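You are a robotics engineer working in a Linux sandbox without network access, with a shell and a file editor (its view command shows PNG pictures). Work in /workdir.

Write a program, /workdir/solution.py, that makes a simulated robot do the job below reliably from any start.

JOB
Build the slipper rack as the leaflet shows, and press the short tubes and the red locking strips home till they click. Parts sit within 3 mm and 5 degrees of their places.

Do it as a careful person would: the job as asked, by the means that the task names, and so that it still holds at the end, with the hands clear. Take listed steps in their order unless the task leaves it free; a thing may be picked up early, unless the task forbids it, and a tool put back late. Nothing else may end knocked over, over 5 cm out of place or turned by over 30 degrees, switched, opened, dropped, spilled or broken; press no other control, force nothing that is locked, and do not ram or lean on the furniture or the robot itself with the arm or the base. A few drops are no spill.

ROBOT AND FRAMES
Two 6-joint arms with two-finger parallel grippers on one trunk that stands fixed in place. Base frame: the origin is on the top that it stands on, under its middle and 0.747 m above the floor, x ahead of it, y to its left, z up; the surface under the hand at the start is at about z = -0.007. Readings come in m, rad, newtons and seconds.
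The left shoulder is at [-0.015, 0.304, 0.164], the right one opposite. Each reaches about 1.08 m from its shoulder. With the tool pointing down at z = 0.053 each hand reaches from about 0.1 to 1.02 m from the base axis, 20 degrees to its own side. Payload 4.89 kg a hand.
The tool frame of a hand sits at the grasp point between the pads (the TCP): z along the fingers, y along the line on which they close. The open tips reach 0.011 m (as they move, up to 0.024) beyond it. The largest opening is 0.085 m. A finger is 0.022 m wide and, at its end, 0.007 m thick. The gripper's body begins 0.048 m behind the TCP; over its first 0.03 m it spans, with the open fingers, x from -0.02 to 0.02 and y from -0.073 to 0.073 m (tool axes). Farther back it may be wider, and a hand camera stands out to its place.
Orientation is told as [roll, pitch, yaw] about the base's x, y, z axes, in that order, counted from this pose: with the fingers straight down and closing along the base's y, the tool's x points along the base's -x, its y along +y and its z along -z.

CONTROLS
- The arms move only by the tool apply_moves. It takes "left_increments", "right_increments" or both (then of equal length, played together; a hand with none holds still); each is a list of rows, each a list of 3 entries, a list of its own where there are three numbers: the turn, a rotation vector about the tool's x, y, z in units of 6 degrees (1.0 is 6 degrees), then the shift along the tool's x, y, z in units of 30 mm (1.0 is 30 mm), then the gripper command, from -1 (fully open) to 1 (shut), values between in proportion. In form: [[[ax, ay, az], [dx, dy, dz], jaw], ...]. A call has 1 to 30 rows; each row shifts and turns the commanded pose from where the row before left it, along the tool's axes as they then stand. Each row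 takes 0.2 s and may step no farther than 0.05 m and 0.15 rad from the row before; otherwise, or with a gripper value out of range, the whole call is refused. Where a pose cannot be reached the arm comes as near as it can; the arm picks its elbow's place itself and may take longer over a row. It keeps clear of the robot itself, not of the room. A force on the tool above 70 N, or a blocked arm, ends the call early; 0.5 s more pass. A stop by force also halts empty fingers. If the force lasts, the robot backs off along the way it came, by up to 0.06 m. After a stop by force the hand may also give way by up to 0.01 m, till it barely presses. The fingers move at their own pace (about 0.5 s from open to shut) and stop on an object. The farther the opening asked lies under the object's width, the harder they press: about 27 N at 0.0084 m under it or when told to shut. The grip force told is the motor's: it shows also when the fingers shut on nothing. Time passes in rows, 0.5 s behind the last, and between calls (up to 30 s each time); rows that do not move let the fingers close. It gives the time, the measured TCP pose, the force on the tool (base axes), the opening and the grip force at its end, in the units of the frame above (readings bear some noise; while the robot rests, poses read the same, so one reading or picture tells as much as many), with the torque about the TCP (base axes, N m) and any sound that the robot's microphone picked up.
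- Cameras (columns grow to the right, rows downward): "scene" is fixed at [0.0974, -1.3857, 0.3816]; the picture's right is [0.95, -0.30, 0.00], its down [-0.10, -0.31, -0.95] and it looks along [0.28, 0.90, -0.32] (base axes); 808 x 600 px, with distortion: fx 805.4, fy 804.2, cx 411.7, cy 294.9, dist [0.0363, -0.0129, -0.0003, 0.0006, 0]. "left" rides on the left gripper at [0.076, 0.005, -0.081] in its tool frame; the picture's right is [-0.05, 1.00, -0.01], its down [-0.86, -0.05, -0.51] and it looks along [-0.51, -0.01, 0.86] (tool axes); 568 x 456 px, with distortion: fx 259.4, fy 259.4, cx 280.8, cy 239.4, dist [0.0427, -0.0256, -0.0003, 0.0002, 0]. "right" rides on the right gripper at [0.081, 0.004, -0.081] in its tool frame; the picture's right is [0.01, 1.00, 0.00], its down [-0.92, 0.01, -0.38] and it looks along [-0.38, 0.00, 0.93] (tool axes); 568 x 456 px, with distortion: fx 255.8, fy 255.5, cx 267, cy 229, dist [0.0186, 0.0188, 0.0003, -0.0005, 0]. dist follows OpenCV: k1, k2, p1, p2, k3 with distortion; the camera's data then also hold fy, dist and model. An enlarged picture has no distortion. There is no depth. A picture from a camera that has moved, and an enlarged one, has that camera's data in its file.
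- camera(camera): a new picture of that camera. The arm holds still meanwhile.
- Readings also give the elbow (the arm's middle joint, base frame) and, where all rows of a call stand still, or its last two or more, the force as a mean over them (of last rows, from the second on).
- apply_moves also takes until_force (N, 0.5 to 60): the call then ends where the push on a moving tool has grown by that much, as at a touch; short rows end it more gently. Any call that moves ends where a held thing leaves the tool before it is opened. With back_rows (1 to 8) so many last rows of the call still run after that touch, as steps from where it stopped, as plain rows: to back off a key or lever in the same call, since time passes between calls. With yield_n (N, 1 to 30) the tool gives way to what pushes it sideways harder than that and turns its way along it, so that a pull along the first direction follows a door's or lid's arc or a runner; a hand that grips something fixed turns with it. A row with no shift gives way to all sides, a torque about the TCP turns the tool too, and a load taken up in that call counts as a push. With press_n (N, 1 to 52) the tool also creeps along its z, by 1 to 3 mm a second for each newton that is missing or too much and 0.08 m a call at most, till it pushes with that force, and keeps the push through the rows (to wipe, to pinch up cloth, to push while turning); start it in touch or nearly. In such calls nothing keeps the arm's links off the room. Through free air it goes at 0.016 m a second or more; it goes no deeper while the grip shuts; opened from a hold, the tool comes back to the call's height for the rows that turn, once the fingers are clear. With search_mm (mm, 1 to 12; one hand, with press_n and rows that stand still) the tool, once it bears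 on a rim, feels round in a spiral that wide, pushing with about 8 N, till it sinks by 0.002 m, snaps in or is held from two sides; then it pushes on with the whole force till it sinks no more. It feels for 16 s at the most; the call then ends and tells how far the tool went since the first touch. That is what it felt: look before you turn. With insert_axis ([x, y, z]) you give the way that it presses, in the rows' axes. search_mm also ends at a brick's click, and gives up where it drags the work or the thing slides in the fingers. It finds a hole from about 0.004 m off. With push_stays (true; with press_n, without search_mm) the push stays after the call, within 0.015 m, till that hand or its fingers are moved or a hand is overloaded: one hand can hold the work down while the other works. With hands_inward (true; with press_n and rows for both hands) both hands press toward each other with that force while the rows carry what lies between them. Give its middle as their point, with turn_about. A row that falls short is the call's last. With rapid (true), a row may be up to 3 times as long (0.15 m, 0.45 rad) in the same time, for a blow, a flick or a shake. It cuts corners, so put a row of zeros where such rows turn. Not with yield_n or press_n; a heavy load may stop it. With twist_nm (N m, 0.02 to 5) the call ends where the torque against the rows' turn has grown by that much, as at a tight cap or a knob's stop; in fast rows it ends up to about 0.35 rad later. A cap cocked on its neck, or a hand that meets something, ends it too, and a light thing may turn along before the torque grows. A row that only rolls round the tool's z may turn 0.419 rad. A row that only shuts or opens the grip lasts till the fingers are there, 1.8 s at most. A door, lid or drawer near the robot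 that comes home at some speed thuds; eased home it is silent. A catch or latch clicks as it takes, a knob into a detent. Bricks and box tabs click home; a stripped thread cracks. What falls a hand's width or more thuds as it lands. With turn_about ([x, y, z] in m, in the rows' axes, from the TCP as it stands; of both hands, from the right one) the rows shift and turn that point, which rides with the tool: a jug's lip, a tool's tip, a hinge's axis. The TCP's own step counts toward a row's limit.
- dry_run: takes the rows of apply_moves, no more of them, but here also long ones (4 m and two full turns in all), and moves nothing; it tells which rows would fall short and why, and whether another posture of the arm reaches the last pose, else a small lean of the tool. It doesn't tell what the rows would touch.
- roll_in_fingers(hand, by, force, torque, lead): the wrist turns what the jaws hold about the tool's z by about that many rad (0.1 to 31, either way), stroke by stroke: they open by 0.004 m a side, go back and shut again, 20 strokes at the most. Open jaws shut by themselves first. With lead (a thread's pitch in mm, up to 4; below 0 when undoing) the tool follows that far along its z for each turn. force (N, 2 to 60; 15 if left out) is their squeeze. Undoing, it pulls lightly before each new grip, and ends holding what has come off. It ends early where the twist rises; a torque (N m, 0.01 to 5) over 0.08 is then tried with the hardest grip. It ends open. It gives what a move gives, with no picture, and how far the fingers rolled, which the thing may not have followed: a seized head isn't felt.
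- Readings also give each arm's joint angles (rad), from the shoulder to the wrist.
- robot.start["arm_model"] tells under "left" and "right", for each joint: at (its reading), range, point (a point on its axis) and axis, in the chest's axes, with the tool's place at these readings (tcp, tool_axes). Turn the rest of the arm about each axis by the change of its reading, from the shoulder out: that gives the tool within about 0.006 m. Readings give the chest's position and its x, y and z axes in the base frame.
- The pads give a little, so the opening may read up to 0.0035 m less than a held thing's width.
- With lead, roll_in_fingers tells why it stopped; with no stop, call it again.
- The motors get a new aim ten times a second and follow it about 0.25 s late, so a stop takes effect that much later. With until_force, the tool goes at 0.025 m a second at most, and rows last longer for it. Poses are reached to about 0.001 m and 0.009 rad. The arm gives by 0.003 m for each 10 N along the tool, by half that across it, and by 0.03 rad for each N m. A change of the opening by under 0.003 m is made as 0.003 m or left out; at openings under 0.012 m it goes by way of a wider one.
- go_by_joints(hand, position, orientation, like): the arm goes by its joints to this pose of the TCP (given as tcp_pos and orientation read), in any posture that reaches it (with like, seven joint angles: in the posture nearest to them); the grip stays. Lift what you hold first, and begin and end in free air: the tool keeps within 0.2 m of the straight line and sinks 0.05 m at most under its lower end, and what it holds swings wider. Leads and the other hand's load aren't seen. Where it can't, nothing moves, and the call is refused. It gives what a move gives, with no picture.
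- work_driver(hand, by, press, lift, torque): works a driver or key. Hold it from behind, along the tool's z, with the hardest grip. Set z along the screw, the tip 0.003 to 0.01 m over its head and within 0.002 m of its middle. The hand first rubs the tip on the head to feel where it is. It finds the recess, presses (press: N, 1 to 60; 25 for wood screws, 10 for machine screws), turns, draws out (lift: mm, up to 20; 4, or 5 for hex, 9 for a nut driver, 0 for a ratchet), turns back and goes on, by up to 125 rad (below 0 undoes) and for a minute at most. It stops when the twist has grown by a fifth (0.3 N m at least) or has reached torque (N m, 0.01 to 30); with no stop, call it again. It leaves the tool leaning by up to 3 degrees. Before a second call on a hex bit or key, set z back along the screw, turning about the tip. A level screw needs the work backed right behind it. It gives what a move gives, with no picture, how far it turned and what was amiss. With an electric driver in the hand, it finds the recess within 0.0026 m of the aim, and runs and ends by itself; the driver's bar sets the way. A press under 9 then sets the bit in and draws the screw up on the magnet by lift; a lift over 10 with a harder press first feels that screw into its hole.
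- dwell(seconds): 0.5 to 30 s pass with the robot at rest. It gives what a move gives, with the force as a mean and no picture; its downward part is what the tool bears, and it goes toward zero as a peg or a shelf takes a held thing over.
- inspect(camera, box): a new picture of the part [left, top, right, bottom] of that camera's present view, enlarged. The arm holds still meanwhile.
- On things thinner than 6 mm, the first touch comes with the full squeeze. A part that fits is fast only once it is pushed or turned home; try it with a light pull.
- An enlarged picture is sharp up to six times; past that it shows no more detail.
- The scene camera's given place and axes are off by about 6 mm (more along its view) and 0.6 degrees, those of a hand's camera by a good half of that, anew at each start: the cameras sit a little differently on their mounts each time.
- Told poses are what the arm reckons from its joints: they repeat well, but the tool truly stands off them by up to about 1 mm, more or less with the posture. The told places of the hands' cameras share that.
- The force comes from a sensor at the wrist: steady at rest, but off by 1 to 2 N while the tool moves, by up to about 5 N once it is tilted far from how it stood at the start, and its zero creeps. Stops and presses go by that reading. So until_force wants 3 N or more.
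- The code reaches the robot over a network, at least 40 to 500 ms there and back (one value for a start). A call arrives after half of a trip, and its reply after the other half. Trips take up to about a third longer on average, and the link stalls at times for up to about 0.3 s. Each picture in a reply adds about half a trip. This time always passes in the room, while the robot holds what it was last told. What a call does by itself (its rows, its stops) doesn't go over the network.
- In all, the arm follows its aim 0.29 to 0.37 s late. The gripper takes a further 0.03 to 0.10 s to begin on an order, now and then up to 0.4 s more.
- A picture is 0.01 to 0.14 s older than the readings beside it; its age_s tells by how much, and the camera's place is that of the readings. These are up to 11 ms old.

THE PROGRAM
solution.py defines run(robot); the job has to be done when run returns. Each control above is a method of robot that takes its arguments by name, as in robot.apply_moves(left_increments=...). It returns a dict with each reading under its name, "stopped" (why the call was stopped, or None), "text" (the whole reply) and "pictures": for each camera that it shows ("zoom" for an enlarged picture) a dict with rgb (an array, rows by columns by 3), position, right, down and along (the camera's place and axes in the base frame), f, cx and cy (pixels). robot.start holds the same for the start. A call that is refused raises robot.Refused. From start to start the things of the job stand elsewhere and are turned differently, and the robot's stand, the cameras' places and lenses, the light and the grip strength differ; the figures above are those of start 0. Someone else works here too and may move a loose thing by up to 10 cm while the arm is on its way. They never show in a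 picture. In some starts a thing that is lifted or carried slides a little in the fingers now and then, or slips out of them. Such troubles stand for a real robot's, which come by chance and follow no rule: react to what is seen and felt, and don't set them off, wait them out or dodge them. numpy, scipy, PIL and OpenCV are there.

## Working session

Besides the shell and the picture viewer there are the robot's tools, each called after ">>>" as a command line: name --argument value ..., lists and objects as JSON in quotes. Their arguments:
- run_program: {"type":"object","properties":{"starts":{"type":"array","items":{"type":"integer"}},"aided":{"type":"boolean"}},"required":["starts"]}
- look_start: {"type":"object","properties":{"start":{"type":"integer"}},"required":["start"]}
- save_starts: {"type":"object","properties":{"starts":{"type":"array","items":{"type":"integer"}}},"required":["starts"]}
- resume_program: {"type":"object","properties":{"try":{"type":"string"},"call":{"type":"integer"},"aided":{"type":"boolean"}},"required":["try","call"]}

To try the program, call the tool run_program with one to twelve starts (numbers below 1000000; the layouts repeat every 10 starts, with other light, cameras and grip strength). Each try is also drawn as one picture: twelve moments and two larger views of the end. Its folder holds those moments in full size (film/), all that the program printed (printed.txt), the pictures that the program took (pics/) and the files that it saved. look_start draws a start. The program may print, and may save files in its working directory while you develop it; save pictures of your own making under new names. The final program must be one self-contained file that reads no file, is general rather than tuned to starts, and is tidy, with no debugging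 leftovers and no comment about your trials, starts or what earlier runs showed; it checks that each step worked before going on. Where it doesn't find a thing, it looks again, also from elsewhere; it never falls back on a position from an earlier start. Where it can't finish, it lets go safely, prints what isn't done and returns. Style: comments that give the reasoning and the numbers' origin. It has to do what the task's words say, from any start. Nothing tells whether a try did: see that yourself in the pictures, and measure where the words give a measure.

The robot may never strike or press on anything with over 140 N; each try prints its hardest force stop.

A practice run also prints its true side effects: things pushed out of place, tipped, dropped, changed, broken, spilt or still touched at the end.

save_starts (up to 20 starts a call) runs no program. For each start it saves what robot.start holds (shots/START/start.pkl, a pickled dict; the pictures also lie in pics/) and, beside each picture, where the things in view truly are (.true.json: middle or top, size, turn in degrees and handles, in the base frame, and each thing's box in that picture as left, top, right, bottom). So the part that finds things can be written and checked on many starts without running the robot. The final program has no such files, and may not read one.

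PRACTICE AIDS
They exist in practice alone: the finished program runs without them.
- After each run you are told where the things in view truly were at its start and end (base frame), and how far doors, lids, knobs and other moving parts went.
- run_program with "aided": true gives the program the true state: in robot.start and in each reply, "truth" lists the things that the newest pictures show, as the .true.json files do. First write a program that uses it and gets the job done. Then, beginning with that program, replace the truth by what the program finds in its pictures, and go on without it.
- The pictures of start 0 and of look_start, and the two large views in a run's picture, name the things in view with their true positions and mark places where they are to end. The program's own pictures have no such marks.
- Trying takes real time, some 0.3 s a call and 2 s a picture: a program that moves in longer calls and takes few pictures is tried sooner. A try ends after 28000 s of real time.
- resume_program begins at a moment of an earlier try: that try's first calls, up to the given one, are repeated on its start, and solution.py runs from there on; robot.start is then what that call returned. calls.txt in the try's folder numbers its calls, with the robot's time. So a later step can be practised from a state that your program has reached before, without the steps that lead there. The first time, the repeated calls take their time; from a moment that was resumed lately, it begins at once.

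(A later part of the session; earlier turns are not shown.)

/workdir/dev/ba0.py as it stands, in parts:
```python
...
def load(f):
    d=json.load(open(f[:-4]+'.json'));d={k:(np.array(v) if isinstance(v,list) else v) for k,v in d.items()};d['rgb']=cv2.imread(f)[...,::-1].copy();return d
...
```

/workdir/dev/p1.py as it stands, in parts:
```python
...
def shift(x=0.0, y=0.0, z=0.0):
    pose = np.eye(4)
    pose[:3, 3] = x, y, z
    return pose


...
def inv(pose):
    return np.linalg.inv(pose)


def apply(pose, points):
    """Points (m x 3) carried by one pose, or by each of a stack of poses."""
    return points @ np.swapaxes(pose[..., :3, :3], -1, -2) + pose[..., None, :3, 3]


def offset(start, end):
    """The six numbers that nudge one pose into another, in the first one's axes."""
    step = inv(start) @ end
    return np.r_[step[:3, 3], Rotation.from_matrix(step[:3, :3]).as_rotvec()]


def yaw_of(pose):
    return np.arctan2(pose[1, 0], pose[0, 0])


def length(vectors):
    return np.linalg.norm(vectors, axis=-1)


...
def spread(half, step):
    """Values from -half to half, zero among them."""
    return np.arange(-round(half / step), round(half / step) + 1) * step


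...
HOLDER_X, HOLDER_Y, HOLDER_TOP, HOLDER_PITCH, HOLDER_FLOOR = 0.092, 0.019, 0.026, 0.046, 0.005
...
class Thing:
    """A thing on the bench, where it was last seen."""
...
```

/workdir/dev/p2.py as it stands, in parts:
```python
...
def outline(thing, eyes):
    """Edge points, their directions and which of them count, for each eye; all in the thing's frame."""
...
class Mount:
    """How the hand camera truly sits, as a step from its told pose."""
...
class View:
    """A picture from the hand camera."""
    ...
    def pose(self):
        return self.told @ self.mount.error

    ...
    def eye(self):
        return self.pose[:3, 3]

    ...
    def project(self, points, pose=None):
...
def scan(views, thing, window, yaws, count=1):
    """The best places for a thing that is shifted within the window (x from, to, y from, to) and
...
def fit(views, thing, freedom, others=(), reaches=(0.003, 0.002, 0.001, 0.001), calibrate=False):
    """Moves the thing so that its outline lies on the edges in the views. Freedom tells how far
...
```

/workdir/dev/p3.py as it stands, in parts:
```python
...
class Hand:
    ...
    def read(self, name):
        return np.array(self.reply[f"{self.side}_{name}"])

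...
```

```bash
cd /workdir && cat dev/p2.py
```

```text
# ---------------------------------------------------------------------------------------- vision
# An outline is a list of edge points with their directions, running so that the thing lies on
# the left as the camera sees it.

def stroke(start, end, count):
    start, end = np.array(start, float), np.array(end, float)
    along = (np.arange(count)[:, None] + 0.8) / (count + 0.6)   # keeps off the corners
    return np.c_[start + along * (end - start), np.tile(unit(end - start), (count, 1))]


def arc(middle, radius, first, last, count):
    angles = first + (np.arange(count) + 0.5) / count * (last - first)
    out = np.c_[np.cos(angles), np.sin(angles), 0 * angles]
    return np.c_[middle + radius * out, np.sign(last - first) * np.cross(Z, out)]


def and_turned(*pieces):
    """The pieces and their copies half a turn round."""
    edges = np.vstack(pieces)
    return np.vstack([edges, edges * [-1, -1, 1, -1, -1, 1]])


def top_outlines():
    """The upper faces of the things that are found by them."""
    inner, outer = SOCKET_Y - RAIL_HALF, SOCKET_Y + RAIL_HALF
    base = [stroke((0.078, outer, SLAT_TOP), (-0.078, outer, SLAT_TOP), 24)]
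    for i in range(-2, 3):
        x = i * SLAT_PITCH + SLAT_HALF
        base.append(stroke((x, -inner, SLAT_TOP), (x, inner, SLAT_TOP), 14))
        if i < 2:
            base.append(stroke((x, inner, SLAT_TOP), (x + SLAT_PITCH - 2 * SLAT_HALF, inner, SLAT_TOP), 4))
    for x in (SOCKET_X, -SOCKET_X):
        base.append(arc((x, SOCKET_Y, SOCKET_TOP - 0.002), BORE_R, np.pi, -np.pi, 14))
        base.append(arc((x, SOCKET_Y, SOCKET_TOP - 0.0005), SOCKET_R - 0.0003, -np.pi, np.pi, 14))
    h, z = BAR_HALF, BAR_TOP
    bar = [stroke((BAR_BODY, h, z), (-BAR_BODY, h, z), 24), and_turned(arc((SOCKET_X, 0, z), h, -2.1, 2.1, 12))]
    stops = [-BAR_BODY] + [i * NOTCH_PITCH + a * NOTCH_HALF for i in range(-2, 3) for a in (-1, 1)] + [BAR_BODY]
    bar += [stroke((a, -h, z), (b, -h, z), 3) for a, b in zip(stops[::2], stops[1::2])]
    for a, b in zip(stops[1::2], stops[2::2]):
        path = [(a, -h, z), (a, NOTCH_WALL, z), (b, NOTCH_WALL, z), (b, -h, z)]
        bar += [stroke(p, q, 3) for p, q in zip(path, path[1:])]
    rest = [stroke((REST_X, (i + 0.17) * REST_PITCH, REST_TOP), (REST_X, (i + 0.83) * REST_PITCH, REST_TOP), 5)
            for i in range(-2, 2)] + [stroke((0.065, REST_Y, 0.003), (-0.065, REST_Y, 0.003), 16)]
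    x, y, z = HOLDER_X, HOLDER_Y, HOLDER_TOP / 2
    rise = LEAFLET_FACE[:3, 2] * 0.12
    leaflet = [stroke(LEAFLET_HALF * Y, -LEAFLET_HALF * Y, 60),
               stroke(-LEAFLET_HALF * Y, rise - LEAFLET_HALF * Y, 10),
               stroke(rise + LEAFLET_HALF * Y, LEAFLET_HALF * Y, 10)]
    return {"base": and_turned(*base), "bar": np.vstack(bar), "rest": and_turned(*rest),
            "leaflet": np.vstack(leaflet)}


TOP_OUTLINES = top_outlines()
CHANNEL = {"base": "white", "bar": "white", "leaflet": "white", "strip": "red", "rest": "red",
           "holder": "red", "post": "steel", "tube": "steel"}


def rod_outline(half, radius, eyes):
    """Silhouette of a chamfered rod along x, from each eye."""
    toward = unit(eyes * [0, 1, 1])[:, None]
    side = np.cross(toward, X)
    along, angles = np.linspace(-0.93, 0.93, 24)[:, None] * half * X, np.linspace(-1.0, 1.0, 9)[:, None]
    points, directions = [], []
    for sign in (1, -1):
        points.append(along - sign * radius * side)
        directions.append(np.broadcast_to(sign * X, points[-1].shape))
        beyond = (sign * eyes[:, 0] - half)[:, None, None]
        steep = np.abs(beyond) > length(eyes[:, 1:])[:, None, None]   # decides which chamfer rim shows
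        bulge = np.where(beyond > 0, -toward, toward)
        points.append(sign * (half - CHAMFER * steep) * X
                      + (radius - CHAMFER * ~steep) * (np.cos(angles) * bulge + np.sin(angles) * sign * side))
        directions.append(np.cos(angles) * sign * side - np.sin(angles) * bulge)
    points = np.concatenate(points, 1)
    return points, np.concatenate(directions, 1), np.ones(points.shape[:2], bool)


def box_outline(middle, half, eyes):
    """Silhouette of a box: the edges between a face that the eye sees and one that it doesn't."""
    points, directions, used = [], [], []
    for axis, (a, b) in itertools.product(range(3), CORNERS):
        run, first, second = np.roll(np.eye(3), -axis, 0) * [[1], [a], [b]]
        centre = middle + (first + second) * half
        edge = stroke(centre - run * half, centre + run * half, (20, 9, 2)[axis])[:, :3]
        sees_first, sees_second = (eyes - centre) @ first > 0, (eyes - centre) @ second > 0
        points.append(np.broadcast_to(edge, (len(eyes),) + edge.shape))
        directions.append(np.where(sees_first, 1, -1)[:, None, None] * np.cross(first, second) + 0 * edge)
        used.append(np.repeat((sees_first != sees_second)[:, None], len(edge), 1))
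    return np.concatenate(points, 1), np.concatenate(directions, 1), np.concatenate(used, 1)


def outline(thing, eyes):
    """Edge points, their directions and which of them count, for each eye; all in the thing's frame."""
    k = thing.scale
    if thing.kind in RODS:
        return rod_outline(*np.multiply(RODS[thing.kind], k), eyes)
    if thing.kind not in TOP_OUTLINES:
        middle, half, _ = BULK[thing.kind][0]
        return box_outline(np.multiply(middle, k), np.multiply(half, k), eyes)
    edges = np.broadcast_to(TOP_OUTLINES[thing.kind], (len(eyes),) + TOP_OUTLINES[thing.kind].shape)
    return edges[..., :3] * (1 if thing.kind == "leaflet" else k), edges[..., 3:], np.ones(edges.shape[:2], bool)


def blocked(eye, points, boxes):
    """Which points lie behind one of the boxes, seen from the eye."""
    hidden = np.zeros(len(points), bool)
    for pose, half, rounding in boxes:
        origin, rays = (eye - pose[:3, 3]) @ pose[:3, :3], (points - eye) @ pose[:3, :3] + 1e-12
        low, high = (-half - rounding - origin) / rays, (half + rounding - origin) / rays
        enter, leave = np.minimum(low, high).max(1), np.maximum(low, high).min(1)
        hidden |= (enter < leave) & (leave > 0) & (enter < 0.99)
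    return hidden


def sample(image, pixels):
    """Bilinear values of an image at pixels (n x m x 2)."""
    pixels = pixels.astype(np.float32)
    return np.concatenate([cv2.remap(image, part[..., 0], part[..., 1], cv2.INTER_LINEAR)
                           for part in np.array_split(pixels, len(pixels) // 30000 + 1)])


class Mount:
    """How the hand camera truly sits, as a step from its told pose."""

    def __init__(self):
        self.error = np.eye(4)


class View:
    """A picture from the hand camera."""

    def __init__(self, picture, tool, opening, mount):
        self.tool, self.mount = tool, mount
        self.told = shift(*picture["position"])
        self.told[:3, :3] = Rotation.from_matrix(
            np.transpose([picture["right"], picture["down"], picture["along"]])).as_matrix()
        self.focal = np.array([picture["f"], picture.get("fy", picture["f"])])
        self.centre = np.array([picture["cx"], picture["cy"]]) - 0.5   # told from the pixels' corner
        self.lens = np.array(picture.get("dist", np.zeros(5)), float)
        self.rgb = cv2.GaussianBlur(np.asarray(picture["rgb"], np.float32), (0, 0), 0.7)
        red, green, _ = np.moveaxis(self.rgb, 2, 0)
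        # White stands out from the green bench best in red light; red and wood do so by their hue.
        self.channels = {"white": red.copy(), "red": red - green, "steel": red.copy()}
        # Edges are weighed against the light around them, so that shadows don't matter.
        self.light = cv2.GaussianBlur((red + green) / 2, (0, 0), 3) + 15
        self.open = self._past_hand(opening)
        self._slopes = {}

    @property
    def pose(self):
        return self.told @ self.mount.error

    @property
    def eye(self):
        return self.pose[:3, 3]

    def _past_hand(self, opening):
        """1 for the pixels that the fingers leave free, else 0."""
        rows, columns = self.light.shape
        grid = np.dstack(np.meshgrid(np.arange(1.5, columns, 4), np.arange(1.5, rows, 4)))
        rays = np.dstack([(grid - self.centre) / self.focal, np.ones(grid.shape[:2])])
        boxes = [(self.tool @ shift(0, side * (opening / 2 + y), z), np.array(half), 0.0) for side in (1, -1)
                 for y, z, half in ((0.005, 0.002, (0.013, 0.006, 0.024)), (0.02, -0.03, (0.016, 0.018, 0.018)),
                                    (0.03, -0.055, (0.021, 0.035, 0.02)))]
        free = ~blocked(self.eye, apply(self.pose, rays.reshape(-1, 3)), boxes).reshape(grid.shape[:2])
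        free[[0, -1]] = free[:, [0, -1]] = False
        return cv2.resize(free.astype(np.float32), (columns, rows), interpolation=cv2.INTER_NEAREST)

    def project(self, points, pose=None):
        pose = self.pose if pose is None else pose
        local = (points - pose[:3, 3]) @ pose[:3, :3]
        ideal = np.clip(local[..., :2] / np.maximum(local[..., 2:], 1e-4), -3, 3)
        r2 = np.minimum((ideal ** 2).sum(-1, keepdims=True), 2.6)   # the lens model ends at the corners
        k1, k2, p1, p2 = self.lens[:4]
        bent = ideal * (1 + k1 * r2 + k2 * r2 ** 2 + 2 * (ideal @ [p2, p1])[..., None]) + r2 * [p2, p1]
        return self.centre + self.focal * bent

    def edge_pixels(self, points, directions):
        """Pixels of edge points, and the unit normals there that point into the thing."""
        pixels = self.project(points)
        run = unit(self.project(points + 2e-4 * directions) - pixels)
        return pixels, np.stack([run[..., 1], -run[..., 0]], -1)

    def slopes(self, channel, blur):
        """The channel's gradient, its size squashed to under 1 so that faint edges count too."""
        if (channel, blur) not in self._slopes:
            self._slopes[channel, blur] = squashed_slopes(self.channels[channel], self.light, self.open, blur)
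        return self._slopes[channel, blur]


def squashed_slopes(image, light, free, blur):
    image = cv2.GaussianBlur(image, (0, 0), 0.8)
    slope = np.dstack([cv2.Sobel(image, -1, 1, 0), cv2.Sobel(image, -1, 0, 1)]) / 8
    slope *= (free / (length(slope) + 0.04 * light + 1e-6))[..., None]   # half way at 4 % a pixel
    return cv2.GaussianBlur(slope, (0, 0), blur) * np.hypot(1, blur / 1.6) if blur else slope


def scores(views, thing, poses, blur):
    """How well the thing's edges agree with the views at each of many poses, about 0 to 1."""
    total, count = 0.0, 0.0
    for view in views:
        points, directions, used = outline(thing, apply(inv(poses), view.eye[None])[:, 0])
        keep = used.any(0)
        pixels, normals = view.edge_pixels(apply(poses, points[:, keep]),
                                           directions[:, keep] @ np.swapaxes(poses[:, :3, :3], 1, 2))
        slope = sample(view.slopes(CHANNEL[thing.kind], blur), pixels)
        across = (slope * normals).sum(-1)
        if thing.kind in RODS:   # steel may be lighter or darker than what lies behind it
            across = 2 * np.abs(across) - length(slope)
        total = total + (across * used[:, keep]).sum(1)
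        count = count + (np.maximum(sample(view.open, pixels), 0.3) * used[:, keep]).sum(1)
    return total / count


def best_near(views, thing, steps, blur):
    """The best of the poses that the steps (a list of values for each of the six axes) lead to."""
    poses = thing.pose @ nudge(np.array(list(itertools.product(*steps))))
    marks = np.concatenate([scores(views, thing, part, blur) for part in np.array_split(poses, len(poses) // 3000 + 1)])
    return poses[marks.argmax()]


def scan(views, thing, window, yaws, count=1):
    """The best places for a thing that is shifted within the window (x from, to, y from, to) and
    turned about the vertical: (score, pose), best first. Its outline is slid over the views,
    redrawn as from straight above at the outline's height."""
    cell = 0.002
    level = shift(*-thing.pose[:2, 3]) @ thing.pose
    points, directions, used = outline(thing, apply(inv(level), np.array([[0.0, 0.0, 5.0]])))
    points, directions = apply(level, points[used]), directions[used] @ level[:3, :3].T
    height = np.median(points[:, 2])
    points, directions = (a[np.abs(points[:, 2] - height) < 0.016] for a in (points, directions))
    border = int(length(points[:, :2]).max() / cell) + 2
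    xs, ys = (np.arange(a - border * cell, b + (border + 0.5) * cell, cell) for a, b in (window[:2], window[2:]))
    ground = np.stack(np.meshgrid(xs, ys, [height]), -1)[:, :, 0]
    field, seen = 0.0, 0.0
    for view in views:
        pixels = view.project(ground)
        free = cv2.erode(sample(view.open, pixels), np.ones((3, 3)))
        slope = squashed_slopes(sample(view.channels[CHANNEL[thing.kind]], pixels),
                                sample(view.light, pixels) * 1.5, free, 0)
        field, seen = field + (doubled(slope) if thing.kind in RODS else slope), seen + free
    field = (field / np.maximum(seen, 1)[..., None]).astype(np.float32)
    best, best_yaw = -np.inf, 0.0
    for yaw in yaws:
        spin = turn(Z, yaw)[:3, :3]
        cells = np.round((points @ spin.T)[:, :2] / cell).astype(int) + border
        normals = unit(np.cross(Z, directions @ spin.T)[:, :2])
        template = np.zeros((2 * border + 1, 2 * border + 1, 2), np.float32)
        np.add.at(template, (cells[:, 1], cells[:, 0]), doubled(normals) if thing.kind in RODS else normals)
        marks = cv2.matchTemplate(field, template, cv2.TM_CCORR) / len(points)
        best, best_yaw = np.maximum(marks, best), np.where(marks > best, yaw, best_yaw)
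    found = []
    for _ in range(count):
        row, column = np.unravel_index(best.argmax(), best.shape)
        yaw = best_yaw[row, column]
        found.append((best[row, column], flat(xs[column + border], ys[row + border], 0, yaw) @ level))
        reach = np.array([np.cos(yaw), np.sin(yaw)]) * border   # the same thing, slid along itself
        cv2.line(best, *(tuple(int(v) for v in (column, row) + a * reach) for a in (1, -1)), -1.0, 11)
    return found


def find_edges(view, thing, others, reach):
    """Looks for the thing's edges within reach (m) of where they should be. Gives the outline's
    points in sight, the edge pixel for each, its normal, and how plain the edge is (0 to 1)."""
    points, directions, used = outline(thing, apply(inv(thing.pose), view.eye[None]))
    points, directions = points[used], directions[used]
    world = apply(thing.pose, points)
    pixels, normals = view.edge_pixels(world, directions @ thing.pose[:3, :3].T)
    shown = (sample(view.open, pixels[None])[0] > 0.99) & ~blocked(
        view.eye, world, [box for other in others for box in other.boxes()])
    points, world, pixels, normals = points[shown], world[shown], pixels[shown], normals[shown]
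    if not len(points):
        return points, pixels, normals, np.zeros(0)
    width = np.maximum(reach * view.focal[0] / ((world - view.eye) @ view.pose[:3, 2]), 1.5)[:, None]
    steps = spread(width.max() + 1.5, 0.5)
    line = pixels[:, None] + steps[:, None] * normals[:, None]
    sideways = normals[:, None, ::-1] * [1, -1]
    profile = sum(sample(view.channels[CHANNEL[thing.kind]], line + a * sideways) for a in (-1.5, 0, 1.5)) / 3
    slope = np.gradient(profile, 0.5, axis=1) / sample(view.light, pixels[:, None])
    if thing.kind in RODS:
        slope = np.abs(slope)
    slope = np.maximum(slope, 0)
    before, here, after = slope[:, :-2], slope[:, 1:-1], slope[:, 2:]
    plain = here / (here + 0.025) * (here >= before) * (here > after) * (np.abs(steps[1:-1]) <= width)
    pick = np.arange(len(points)), (plain * np.exp(-0.5 * (steps[1:-1] / width) ** 2)).argmax(1)
    fine = 0.25 * (after[pick] - before[pick]) / np.maximum(2 * here[pick] - before[pick] - after[pick], 1e-9)
    return points, pixels + (steps[1:-1][pick[1]] + np.clip(fine, -0.25, 0.25))[:, None] * normals, normals, plain[pick]


def fit(views, thing, freedom, others=(), reaches=(0.003, 0.002, 0.001, 0.001), calibrate=False):
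    """Moves the thing so that its outline lies on the edges in the views. Freedom tells how far
    each of its six coordinates is in doubt. To calibrate, the kit's scale and the camera's mount are
    fitted too. Gives, for each view, the share of the outline in sight that lies on an edge."""
    mount = views[0].mount
    pose, scale, error = thing.pose, thing.scale, mount.error
    doubt = np.r_[freedom, [0.05, 0.005, 0.005, 0.01, 0.01, 0.01, 0.01] if calibrate else []] + 1e-7

    def misses(values, matches):
        thing.pose = pose @ nudge(values[:6])
        if calibrate:
            thing.scale, mount.error = scale * (1 + values[6]), error @ nudge(values[7:])
        return np.concatenate([((view.project(apply(thing.pose, points * thing.scale)) - pixels) * normals).sum(1)
                               for view, (points, pixels, normals, _) in zip(views, matches)])

    values = np.zeros(len(doubt))
    for reach in reaches:
        matches = [find_edges(view, thing, others, reach) for view in views]
        # An edge is good to half a pixel, or to 0.25 mm from near by, as the corners are rounded.
        noise = np.concatenate([np.hypot(0.5, 0.00025 * view.focal[0] / length(apply(thing.pose, match[0]) - view.eye))
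                                for view, match in zip(views, matches)])
        matches = [(points / thing.scale, *rest) for points, *rest in matches]
        plain = np.concatenate([match[3] for match in matches])
        slopes = np.transpose([misses(values + step, matches) - misses(values - step, matches)
                               for step in np.eye(len(values)) * 1e-5]) / 2e-5
        for _ in range(4):
            miss = misses(values, matches)
            weights = plain ** 2 / (noise ** 2 + (miss * 0.001 / reach) ** 2 * 2)
            weights /= 1 + (miss / noise * 0.0004 / reach) ** 2
            values = values - np.linalg.solve(slopes.T * weights @ slopes + np.diag(doubt ** -2),
                                              slopes.T @ (weights * miss) + values / doubt ** 2)
        miss = misses(values, matches)
    hits = np.split((np.abs(miss) < 2 * noise) & (plain > 0.35), np.cumsum([len(match[0]) for match in matches])[:-1])
    return np.array([hit.sum() / max(len(hit), 20) for hit in hits])
```

```bash
cd /workdir && cat dev/p3.py dev/x_survey.py dev/build.sh; ls runs/009_start1 runs/009_start1/pics
```

```text
# ---------------------------------------------------------------------------------------- motion

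class Trouble(Exception):
    """A step didn't work; the text says how."""


def line(start, end, step=0.01):
    """Poses from start to end in a straight line, turning evenly; a radian counts as 0.3 m."""
    way = offset(start, end)
    count = int(max(length(way[:3]), 0.3 * length(way[3:])) / step) + 1
    return list(start @ nudge(np.linspace(0, 1, count + 1)[:, None] * way))


class Hand:
    """Sends one hand along poses. Rows count from the commanded pose, so that is kept here."""

    def __init__(self, robot, side):
        self.robot, self.side, self.reply = robot, side, robot.start
        self.aim, self.opening = self.pose, self.read("grip_width")
        self.snaps = 0

    def read(self, name):
        return np.array(self.reply[f"{self.side}_{name}"])

    @property
    def pose(self):
        pose = shift(*self.read("tcp_pos"))
        pose[:3, :3] = Rotation.from_euler("xyz", self.read("orientation")).as_matrix()
        return pose @ DOWN

    def _rows(self, poses):
        jaw = float(np.clip(1 - self.opening / 0.0425, -1, 1))
        ways = [offset(a, b) for a, b in zip([self.aim] + list(poses), poses)]
        return {f"{self.side}_increments":
                [[(np.degrees(way[3:]) / 6).tolist(), (way[:3] / 0.03).tolist(), jaw] for way in ways]}

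    def send(self, poses, **options):
        """One row for each pose. Gives whether all of them were run."""
        for first in range(0, len(poses), 30):
            part = [self.aim] + list(poses[first:first + 30])
            self.reply = self.robot.apply_moves(**self._rows(part[1:]), **options)
            self.snaps += sum(text.count("snap") + text.count("click")
                              for text in self.reply["text"].splitlines() if text.startswith("heard"))
            self.aim = part[-1]
            if self.reply["stopped"]:   # the commanded pose now lies on the way, where the tool got to
                way = [pose for a, b in zip(part, part[1:]) for pose in line(a, b, 0.0003)]
                self.aim = min(way, key=lambda pose: length(pose[:3, 3] - self.read("tcp_pos")))
            error = offset(self.aim, self.pose)
            if length(error[:3]) > 0.02 or length(error[3:]) > 0.05:
                self.aim = self.pose
                return False
            if self.reply["stopped"]:
                return False
        return True

    def reaches(self, path):
        """Whether the controller would follow the path without meeting the robot itself."""
        poses = [path[i] for i in np.linspace(0, len(path) - 1, min(len(path), 30)).round().astype(int)]
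        return f"{self.side} hand would fall short" not in self.robot.dry_run(**self._rows(poses))

    def follow(self, path, pace=0.04, rest=2):
        """Runs along a path at pace (m a row), starting and ending softly, then rests some rows."""
        ways = np.array([offset(a, b) for a, b in zip(path, path[1:])])
        marks = np.r_[0, np.cumsum(np.maximum(length(ways[:, :3]), 0.32 * length(ways[:, 3:])) + 1e-9)]
        count = int(marks[-1] / pace) + 4
        speeds = np.minimum(np.minimum(np.arange(count) + 1, count - np.arange(count)), 4)
        places = np.interp(np.cumsum(speeds) / speeds.sum() * marks[-1], marks, np.arange(len(path)))
        legs = np.minimum(places.astype(int), len(ways) - 1)
        poses = [path[leg] @ nudge((place - leg) * ways[leg]) for leg, place in zip(legs, places)]
        if not self.send(poses + [path[-1]] * rest):
            raise Trouble(f"the arm was stopped on its way ({self.reply['stopped']})")

    def go(self, pose, pace=0.03, rest=2):
        self.follow(line(self.aim, pose), pace, rest)

    def feel(self, pose, force, step=0.004):
        """Goes straight toward a pose until the push has grown by the force. Gives whether it has."""
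        return not self.send(line(self.aim, pose, step)[1:], until_force=force)

    def settle(self):
        """Takes out what friction in the joints has left between the aim and the tool."""
        goal, error = self.aim, offset(self.aim, self.pose)
        if length(error[:3]) > 0.0006 or length(error[3:]) > 0.004:
            self.aim = self.pose
            self.send([goal] * 2)

    def open_to(self, opening):
        self.opening = opening
        self.send([self.aim])
        return float(self.read("grip_width"))


def run(robot):
    import pickle
    hand,left,arm=Hand(robot,'right'),Hand(robot,'left'),Arm(robot.start)
    mount=Mount()
    cam=inv(hand.pose)@View(robot.start['pictures']['right'],hand.pose,0.085,mount).told
    up=left.aim.copy();up[2,3]=0.38
    left.follow(line(left.aim,up)+line(up,shift(0.42,0.33,0.4)@DOWN))
    b=[t for t in robot.start['truth'] if t['name']=='slipper rack base'][0];c=np.array(b['centre'])
    def viewpoint(target,height,yaw,slant):
        tilt=np.arctan2(-cam[0,2],cam[2,2])-0.17
        eye=target+height*(Z-np.tan(slant)*turn(Z,yaw)[:3,0])
        return shift(*eye)@turn(Z,yaw)@turn(Y,tilt-slant)@DOWN@shift(*-cam[:3,3])
    out=[]
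    up=hand.aim.copy();up[2,3]=0.36;hand.go(up)
    for name,t,h,yaw,sl in [('parts',np.array([0.28,-0.8,0]),0.46,0,0.05),('parts',np.array([0.28,-0.62,0]),0.46,0,-0.1),
        ('base0',np.array([0.33,-0.37,0]),0.46,0,0.05),('cal',c+[0.03,0,0],0.39,1.57,0.4),('cal',c+[0.03,0,0],0.42,1.57,-0.2),('rest',np.array([0.34,-0.1,0]),0.44,0,0.1),('cal',c+[0.03,0,0],0.39,-1.57,0.5),('cal',c+[0.03,0,0],0.42,-1.57,-0.2)]:
        goal=viewpoint(t,h,yaw,sl)
        a,bb=arm.stances([hand.aim,goal]);path=list(arm.poses(np.linspace(a,bb,30)))
        assert np.abs(path[0]-hand.aim).max()<1e-6
        room=arm.room(path,0.085,[]);ok=hand.reaches(path)
        if room<0 or not ok: print(name,yaw,sl,room,ok);continue
        hand.follow(path)
        r=robot.camera(camera='right');p=dict(r['pictures']['right']);p['rgb']=cv2.imencode('.png',p['rgb'])[1]
        out.append(dict(name=name,pic=p,tool=hand.pose,truth=r['truth'],opening=0.085))
    pickle.dump(out,open('survey.pkl','wb'))
#!/bin/bash
# build.sh [extra dev file]
cd /workdir; cat dev/p1.py dev/p2.py dev/p3.py > solution.py
[ -f dev/p4.py ] && cat dev/p4.py >> solution.py
for f in "$@"; do cat $f >> solution.py; done
python3 -c "import ast;ast.parse(open('solution.py').read())"
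runs/009_start1:
calls.txt
film
film.png
pics
printed.txt
solution.py
survey.pkl

runs/009_start1/pics:
000_left.json
000_left.png
000_right.json
000_right.png
000_scene.json
000_scene.png
006_right.json
006_right.png
010_right.json
010_right.png
013_right.json
013_right.png
017_right.json
017_right.png
020_right.json
020_right.png
024_right.json
024_right.png
027_right.json
027_right.png
031_right.json
031_right.png
```

```bash
cd /workdir && python3 dev/mont.py 4 480 runs/009_start1/pics/0{06,10,13,17,20,24,27,31}_right.png; cat dev/mont.py; cat dev/ba0.py | head -30
```

```text
import sys,cv2,numpy as np
# usage: mont.py cols width files...
cols=int(sys.argv[1]);w=int(sys.argv[2]);ims=[cv2.imread(f) for f in sys.argv[3:]]
ims=[cv2.resize(i,(w,int(i.shape[0]*w/i.shape[1])),interpolation=cv2.INTER_AREA) for i in ims]
h=max(i.shape[0] for i in ims)
ims=[np.pad(i,((0,h-i.shape[0]),(0,0),(0,0))) for i in ims]
for i,f in zip(ims,sys.argv[3:]): cv2.putText(i,'/'.join(f.replace('runs/','').replace('pics/','').split('/')[-2:])[:-4],(3,12),0,0.4,(0,255,255),1)
while len(ims)%cols: ims.append(ims[0]*0)
cv2.imwrite('/workdir/tmp/a.png',np.vstack([np.hstack(ims[k:k+cols]) for k in range(0,len(ims),cols)]))
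import json,cv2,numpy as np,glob,pickle
from scipy.spatial.transform import Rotation as Rot
from scipy.optimize import least_squares
np.set_printoptions(precision=4,suppress=True)
def load(f):
    d=json.load(open(f[:-4]+'.json'));d={k:(np.array(v) if isinstance(v,list) else v) for k,v in d.items()};d['rgb']=cv2.imread(f)[...,::-1].copy();return d
def pose(pic,c):
    R=np.array([pic['right'],pic['down'],pic['along']]).T
    return pic['position']+R@c[:3],R@Rot.from_rotvec(c[3:]).as_matrix()
def proj(pic,P,c=np.zeros(6)):
    p,R=pose(pic,c);q=(P-p)@R
    x=q[...,0]/q[...,2];y=q[...,1]/q[...,2];r2=x*x+y*y;d=pic.get('dist',np.zeros(5));k=1+d[0]*r2+d[1]*r2*r2
    return np.stack([pic['cx']+pic['f']*(x*k+2*d[2]*x*y+d[3]*(r2+2*x*x)),pic['cy']+pic.get('fy',pic['f'])*(y*k+d[2]*(r2+2*y*y)+2*d[3]*x*y)],-1)
if __name__=='__main__':
    D='runs/005_start10/pics/'
    # pixel convention: shift between zoom and wide
    for w,z in (('004_right','005_zoom'),('004_right','007_zoom'),('010_right','012_zoom'),('010_right','013_zoom'),('036_right','037_zoom')):
        W=load(D+w+'.png');Z=load(D+z+'.png');h,ww=Z['rgb'].shape[:2]
        u,v=np.meshgrid(np.arange(ww),np.arange(h));p,R=pose(Z,np.zeros(6))
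        P=p+np.dstack([(u-Z['cx'])/Z['f'],(v-Z['cy'])/Z['f'],u*0+1])@R.T*0.3
        uv=proj(W,P).astype('f4');a=cv2.remap(W['rgb'][...,0],uv[...,0],uv[...,1],cv2.INTER_CUBIC).astype('f4')
        k=Z['f']/W['f'];b=cv2.GaussianBlur(Z['rgb'][...,0].astype('f4'),(0,0),k*0.6)
        _,M=cv2.findTransformECC(b,a,np.eye(2,3,dtype='f4'),cv2.MOTION_TRANSLATION,(3,100,1e-7))
        print(z,Z['rgb'].shape,k,M[:,2]/k,'half-pixel prediction',0.5/k-0.5)
```

View /workdir/tmp/a.png

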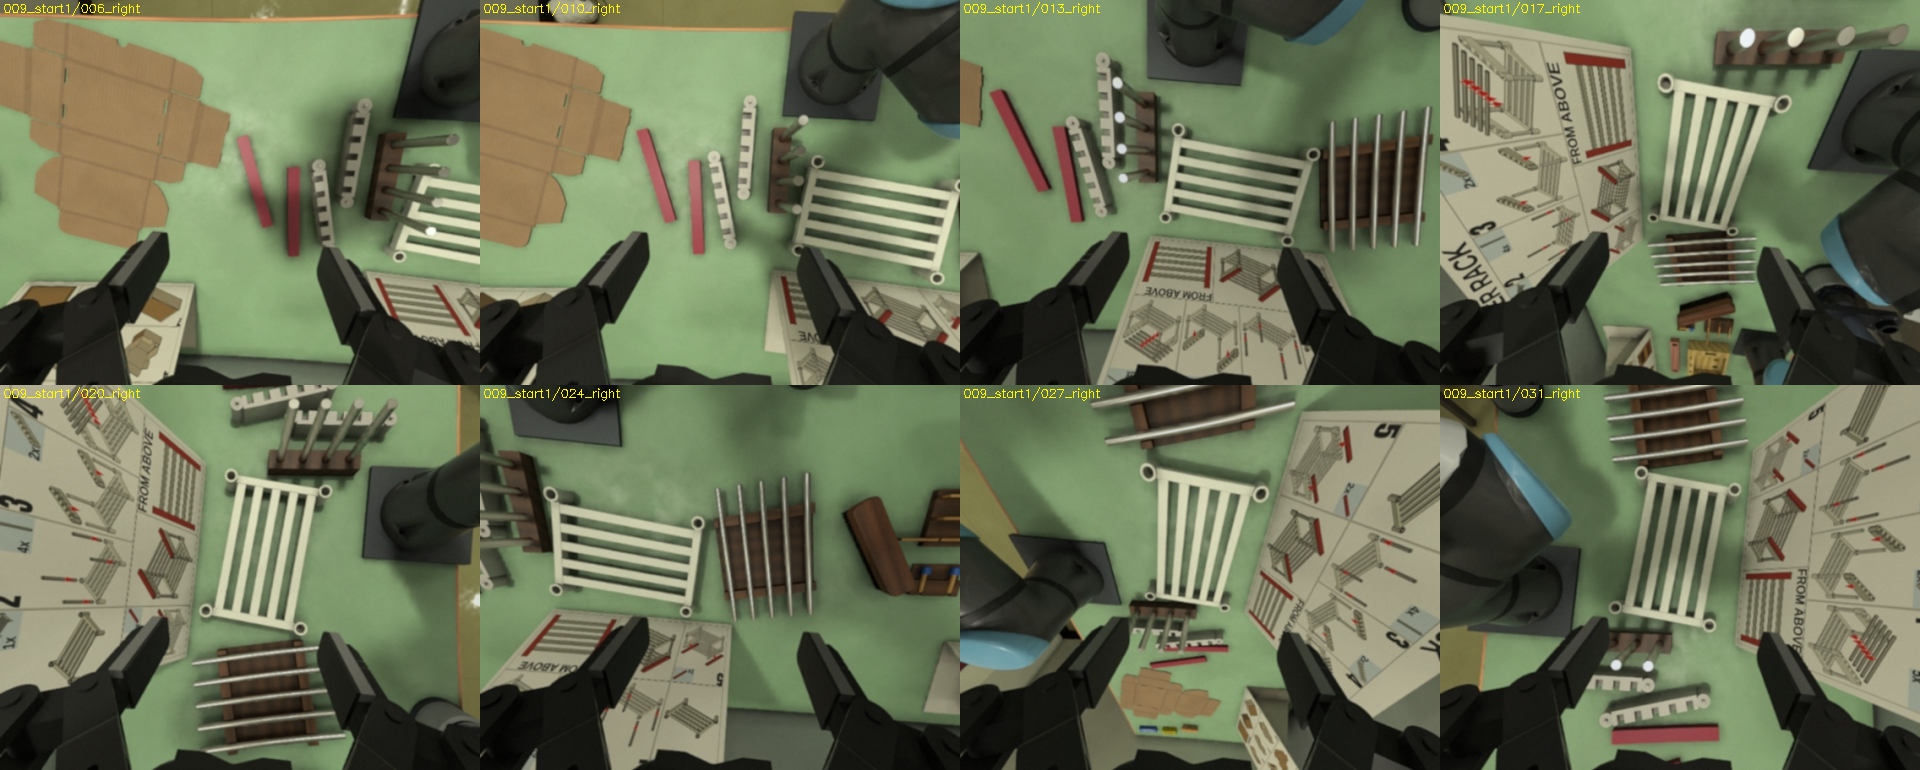

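```bash
cd /workdir && python3 - <<'E'
import re
s=open('dev/p2.py').read()
s=s.replace("    x, y, z = HOLDER_X, HOLDER_Y, HOLDER_TOP / 2\n","")
s=s.replace('''def scores(views''','''def doubled(slopes):
    """Slopes at twice their angle, so that an edge counts the same whichever side is the lighter."""
    x, y = np.moveaxis(slopes, -1, 0)
    return np.stack([x * x - y * y, 2 * x * y], -1) / (length(slopes)[..., None] + 1e-6)


def scores(views''',1)
open('dev/p2.py','w').write(s)
E
cat > dev/t0.py <<'E'
import sys,pickle,time,json,glob
exec(open('/workdir/dev/p1.py').read());exec(open('/workdir/dev/p2.py').read())
np.set_printoptions(precision=4,suppress=True,linewidth=160)
def survey(n):
    d=pickle.load(open(f'/workdir/runs/009_start{n}/survey.pkl','rb'));m=Mount();vs=[]
    for e in d:
        p=dict(e['pic']);p['rgb']=cv2.imdecode(p['rgb'],1);v=View(p,e['tool'],e['opening'],m);v.raw=p['rgb'];v.name=e['name'];v.truth=e['truth'];vs.append(v)
    return vs
def truths(vs):
    out={}
    for v in vs:
        for t in v.truth: out[(t['name'],tuple(t.get('centre',t.get('top'))))]=t
    return list(out.values())
def draw(view,things,zoom=2,crop=None):
    im=cv2.resize(np.ascontiguousarray(view.raw[...,::-1]),None,fx=zoom,fy=zoom,interpolation=cv2.INTER_CUBIC);allp=[]
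    for th in things:
        p,d,u=outline(th,apply(inv(th.pose),view.eye[None]));px=view.project(apply(th.pose,p[u]));allp.append(px)
        for q in px: cv2.circle(im,tuple(int(v) for v in ((q+0.5)*zoom-0.5)*16),14,(255,0,255),-1,cv2.LINE_AA,4)
    if crop:
        a=np.vstack(allp);c=(a.min(0)+a.max(0))/2*zoom;im=cv2.getRectSubPix(im,(crop,crop),tuple(map(float,c)))
    return im
def show(ims,cols):
    h=max(i.shape[0] for i in ims);w=max(i.shape[1] for i in ims)
    ims=[np.pad(i,((0,h-i.shape[0]),(0,w-i.shape[1]),(0,0))) for i in ims]
    while len(ims)%cols: ims.append(ims[0]*0)
    cv2.imwrite('/workdir/tmp/a.png',np.vstack([np.hstack(ims[k:k+cols]) for k in range(0,len(ims),cols)]))
E
cat > dev/t1.py <<'E'
exec(open('/workdir/dev/t0.py').read())
vs=survey(1)
for t in truths(vs): print({k:v for k,v in t.items() if k!='box'})
E
python3 dev/t1.py | cut -c1-220 | head -30
```

```text
{'name': 'slipper rack base', 'centre': [0.367, -0.314, 0.012], 'size': [0.301, 0.216, 0.04], 'yaw': -96.0, 'tilt': 0, 'foot_top_z': [-0.008, 0.032]}
{'name': 'side bar', 'centre': [0.242, -0.589, 0.012], 'size': [0.026, 0.216, 0.04], 'yaw': -89.0, 'tilt': 0, 'foot_top_z': [-0.008, 0.032]}
{'name': 'side bar', 'centre': [0.356, -0.631, 0.012], 'size': [0.026, 0.216, 0.04], 'yaw': -74.0, 'tilt': 0, 'foot_top_z': [-0.008, 0.032]}
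{'name': 'long tube', 'centre': [0.323, 0.059, 0.01], 'size': [0.284, 0.012, 0.012], 'yaw': -168.0, 'tilt': 11, 'foot_top_z': [0.003, 0.017]}
{'name': 'long tube', 'centre': [0.331, 0.018, 0.01], 'size': [0.284, 0.012, 0.012], 'yaw': -168.0, 'tilt': 11, 'foot_top_z': [0.003, 0.017]}
{'name': 'long tube', 'centre': [0.34, -0.023, 0.01], 'size': [0.284, 0.012, 0.012], 'yaw': -168.0, 'tilt': 11, 'foot_top_z': [0.003, 0.017]}
{'name': 'long tube', 'centre': [0.349, -0.064, 0.01], 'size': [0.284, 0.012, 0.012], 'yaw': -168.0, 'tilt': 11, 'foot_top_z': [0.003, 0.017]}
{'name': 'long tube', 'centre': [0.358, -0.105, 0.01], 'size': [0.284, 0.012, 0.012], 'yaw': -168.0, 'tilt': 11, 'foot_top_z': [0.003, 0.017]}
{'name': 'short tube', 'centre': [0.214, -0.515, 0.067], 'size': [0.016, 0.016, 0.14], 'yaw': -25.0, 'tilt': 0, 'foot_top_z': [-0.003, 0.137]}
{'name': 'short tube', 'centre': [0.26, -0.513, 0.067], 'size': [0.016, 0.016, 0.14], 'yaw': -106.0, 'tilt': 0, 'foot_top_z': [-0.003, 0.137]}
{'name': 'short tube', 'centre': [0.306, -0.511, 0.067], 'size': [0.016, 0.016, 0.14], 'yaw': 148.0, 'tilt': 0, 'foot_top_z': [-0.003, 0.137]}
{'name': 'short tube', 'centre': [0.352, -0.509, 0.067], 'size': [0.016, 0.016, 0.14], 'yaw': 58.0, 'tilt': 0, 'foot_top_z': [-0.003, 0.137]}
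{'name': 'locking strip', 'centre': [0.38, -0.689, -0.002], 'size': [0.026, 0.216, 0.012], 'yaw': -83.0, 'tilt': 0, 'foot_top_z': [-0.008, 0.004]}
{'name': 'locking strip', 'centre': [0.316, -0.784, -0.002], 'size': [0.026, 0.216, 0.012], 'yaw': -69.0, 'tilt': 0, 'foot_top_z': [-0.008, 0.004]}
{'name': 'brown mailer left inner wall', 'centre': [0.224, -0.892, -0.007], 'handles': [[0.229, -0.87, -0.007]], 'moves': 'turns', 'axis': [0.98, -0.2, 0.0], 'pivot': [0.218, -0.923, -0.007], 'now': 0.0, 'shut_open': [90
{'name': 'brown mailer left wall top', 'centre': [0.217, -0.926, -0.007], 'moves': 'turns', 'axis': [0.98, -0.2, 0.0], 'pivot': [0.216, -0.93, -0.007], 'now': 0.0, 'shut_open': [90.0, 0.0]}
{'name': 'tube holder', 'centre': [0.283, -0.512, 0.005], 'size': [0.038, 0.184, 0.026], 'yaw': -87.0, 'tilt': 0, 'foot_top_z': [-0.008, 0.018]}
{'name': 'peg rest', 'centre': [0.366, 0.322, -0.002], 'size': [0.089, 0.066, 0.012], 'yaw': -87.0, 'tilt': 0, 'foot_top_z': [-0.008, 0.004]}
{'name': 'leaflet', 'centre': [0.607, -0.293, 0.125], 'size': [0.42, 0.193, 0.265], 'yaw': -91.0, 'tilt': 0, 'foot_top_z': [-0.008, 0.257]}
{'name': 'tube rest', 'centre': [0.34, -0.024, 0.001], 'size': [0.2, 0.18, 0.018], 'yaw': -78.0, 'tilt': 0, 'foot_top_z': [-0.008, 0.01]}
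{'name': 'peg', 'centre': [0.363, 0.348, 0.004], 'size': [0.015, 0.053, 0.015], 'yaw': -87.0, 'tilt': 1, 'foot_top_z': [-0.004, 0.011]}
```

```bash
cd /workdir && cat > dev/t1.py <<'E'
exec(open('/workdir/dev/t0.py').read())
def calib(vs,use=(2,3,4,6,7)):
    t0=time.time()
    cands=[(scan([vs[2]],Thing('base',shift(z=-0.007),k),(0.2,0.48,-0.52,-0.22),spread(0.45,0.03))[0],k) for k in np.arange(0.89,1.12,0.03)]
    (sc,pose),k=max(cands,key=lambda c:c[0][0])
    base=Thing('base',pose,k);t1=time.time()
    q=fit([vs[i] for i in use],base,[.02,.02,.02,0,0,.1],reaches=(0.012,0.008,0.005,0.003,0.002,0.001,0.001),calibrate=True)
    return base,sc,q,t1-t0,time.time()-t1
if __name__=='__main__':
  for n in range(1,11):
    vs=survey(n);T=[t for t in truths(vs) if t['name']=='slipper rack base'][0]
    base,sc,q,a,b=calib(vs)
    tube=[t for t in truths(vs) if t['name']=='long tube'][0]
    print(n,'sc %.2f'%sc,q.round(2),'d',(base.pose[:3,3]-[*T['centre'][:2],T['foot_top_z'][0]])*1000,'yaw %.1f'%(np.degrees(yaw_of(base.pose))-90-T['yaw']),'k %.4f %.4f'%(base.scale,T['size'][0]/.302),(offset(np.eye(4),vs[0].mount.error)*1000).round(1),'%.1fs %.1fs'%(a,b))
    if n==1: show([draw(vs[i],[base],3,800) for i in (2,3,4,6)],2)
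E
python3 dev/t1.py
```

```text
1 sc 0.61 [0.99 0.96 0.98 0.94 0.99] d [ 0.2895 -0.3413 -0.5073] yaw 0.3 k 0.9975 0.9967 [ 0.6 -2.6 -0.   5.3 -3.8  5.2] 1.3s 0.1s
2 sc 0.61 [0.99 0.93 0.99 0.96 0.88] d [-0.0114 -0.4922 -0.5288] yaw 0.1 k 0.9962 1.0033 [-2.  -2.  -2.6  2.4 -0.   1.4] 1.3s 0.1s
3 sc 0.63 [1.   0.99 1.   0.96 0.99] d [ 0.0445 -0.5635 -1.029 ] yaw -0.2 k 0.9657 0.9636 [-0.8 -3.4  9.9 -1.8  2.1  5.5] 1.3s 0.1s
4 sc 0.68 [0.98 0.96 0.98 0.96 0.9 ] d [-0.0035  0.3647 -0.7799] yaw 0.1 k 0.9659 0.9669 [-0.3 -2.1 -1.6  6.1 -4.3 -0.5] 1.3s 0.1s
5 sc 0.69 [1.   0.98 1.   0.99 0.89] d [ 0.9886  0.2542 -1.3484] yaw -0.0 k 0.9331 0.9404 [-0.5 -1.9  0.5 -2.3 -0.6 10.4] 1.4s 0.1s
6 sc 0.65 [1.   0.98 1.   0.97 1.  ] d [ 0.5812  0.0153 -0.3313] yaw 0.2 k 0.9674 0.9702 [ 0.8 -5.7 -1.5  2.1  3.2  0.5] 1.3s 0.1s
7 sc 0.66 [1.   1.   1.   0.97 1.  ] d [-0.0364 -0.3087 -0.3123] yaw -0.2 k 0.9313 0.9272 [-3.   0.7  0.4  2.6  0.5  7.9] 1.4s 0.1s
8 sc 0.62 [1.   0.89 1.   1.   0.83] d [-0.1495  0.1092 -0.8298] yaw -0.5 k 1.0478 1.0397 [ 1.  -0.6 -4.3 -3.5  0.5  9.2] 1.4s 0.1s
9 sc 0.63 [1.   0.97 1.   0.96 1.  ] d [ 0.0993 -0.1709 -0.1338] yaw -0.2 k 0.9408 0.9404 [-2.9  1.9 -4.6  1.8 -2.   1.7] 1.3s 0.1s
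10 sc 0.51 [1.   0.99 1.   0.99 1.  ] d [-0.2557 -0.4584 -0.1837] yaw 0.4 k 1.0835 1.0795 [-1.9 -1.1 11.3 -0.6  3.4  1.8] 1.4s 0.1s
```

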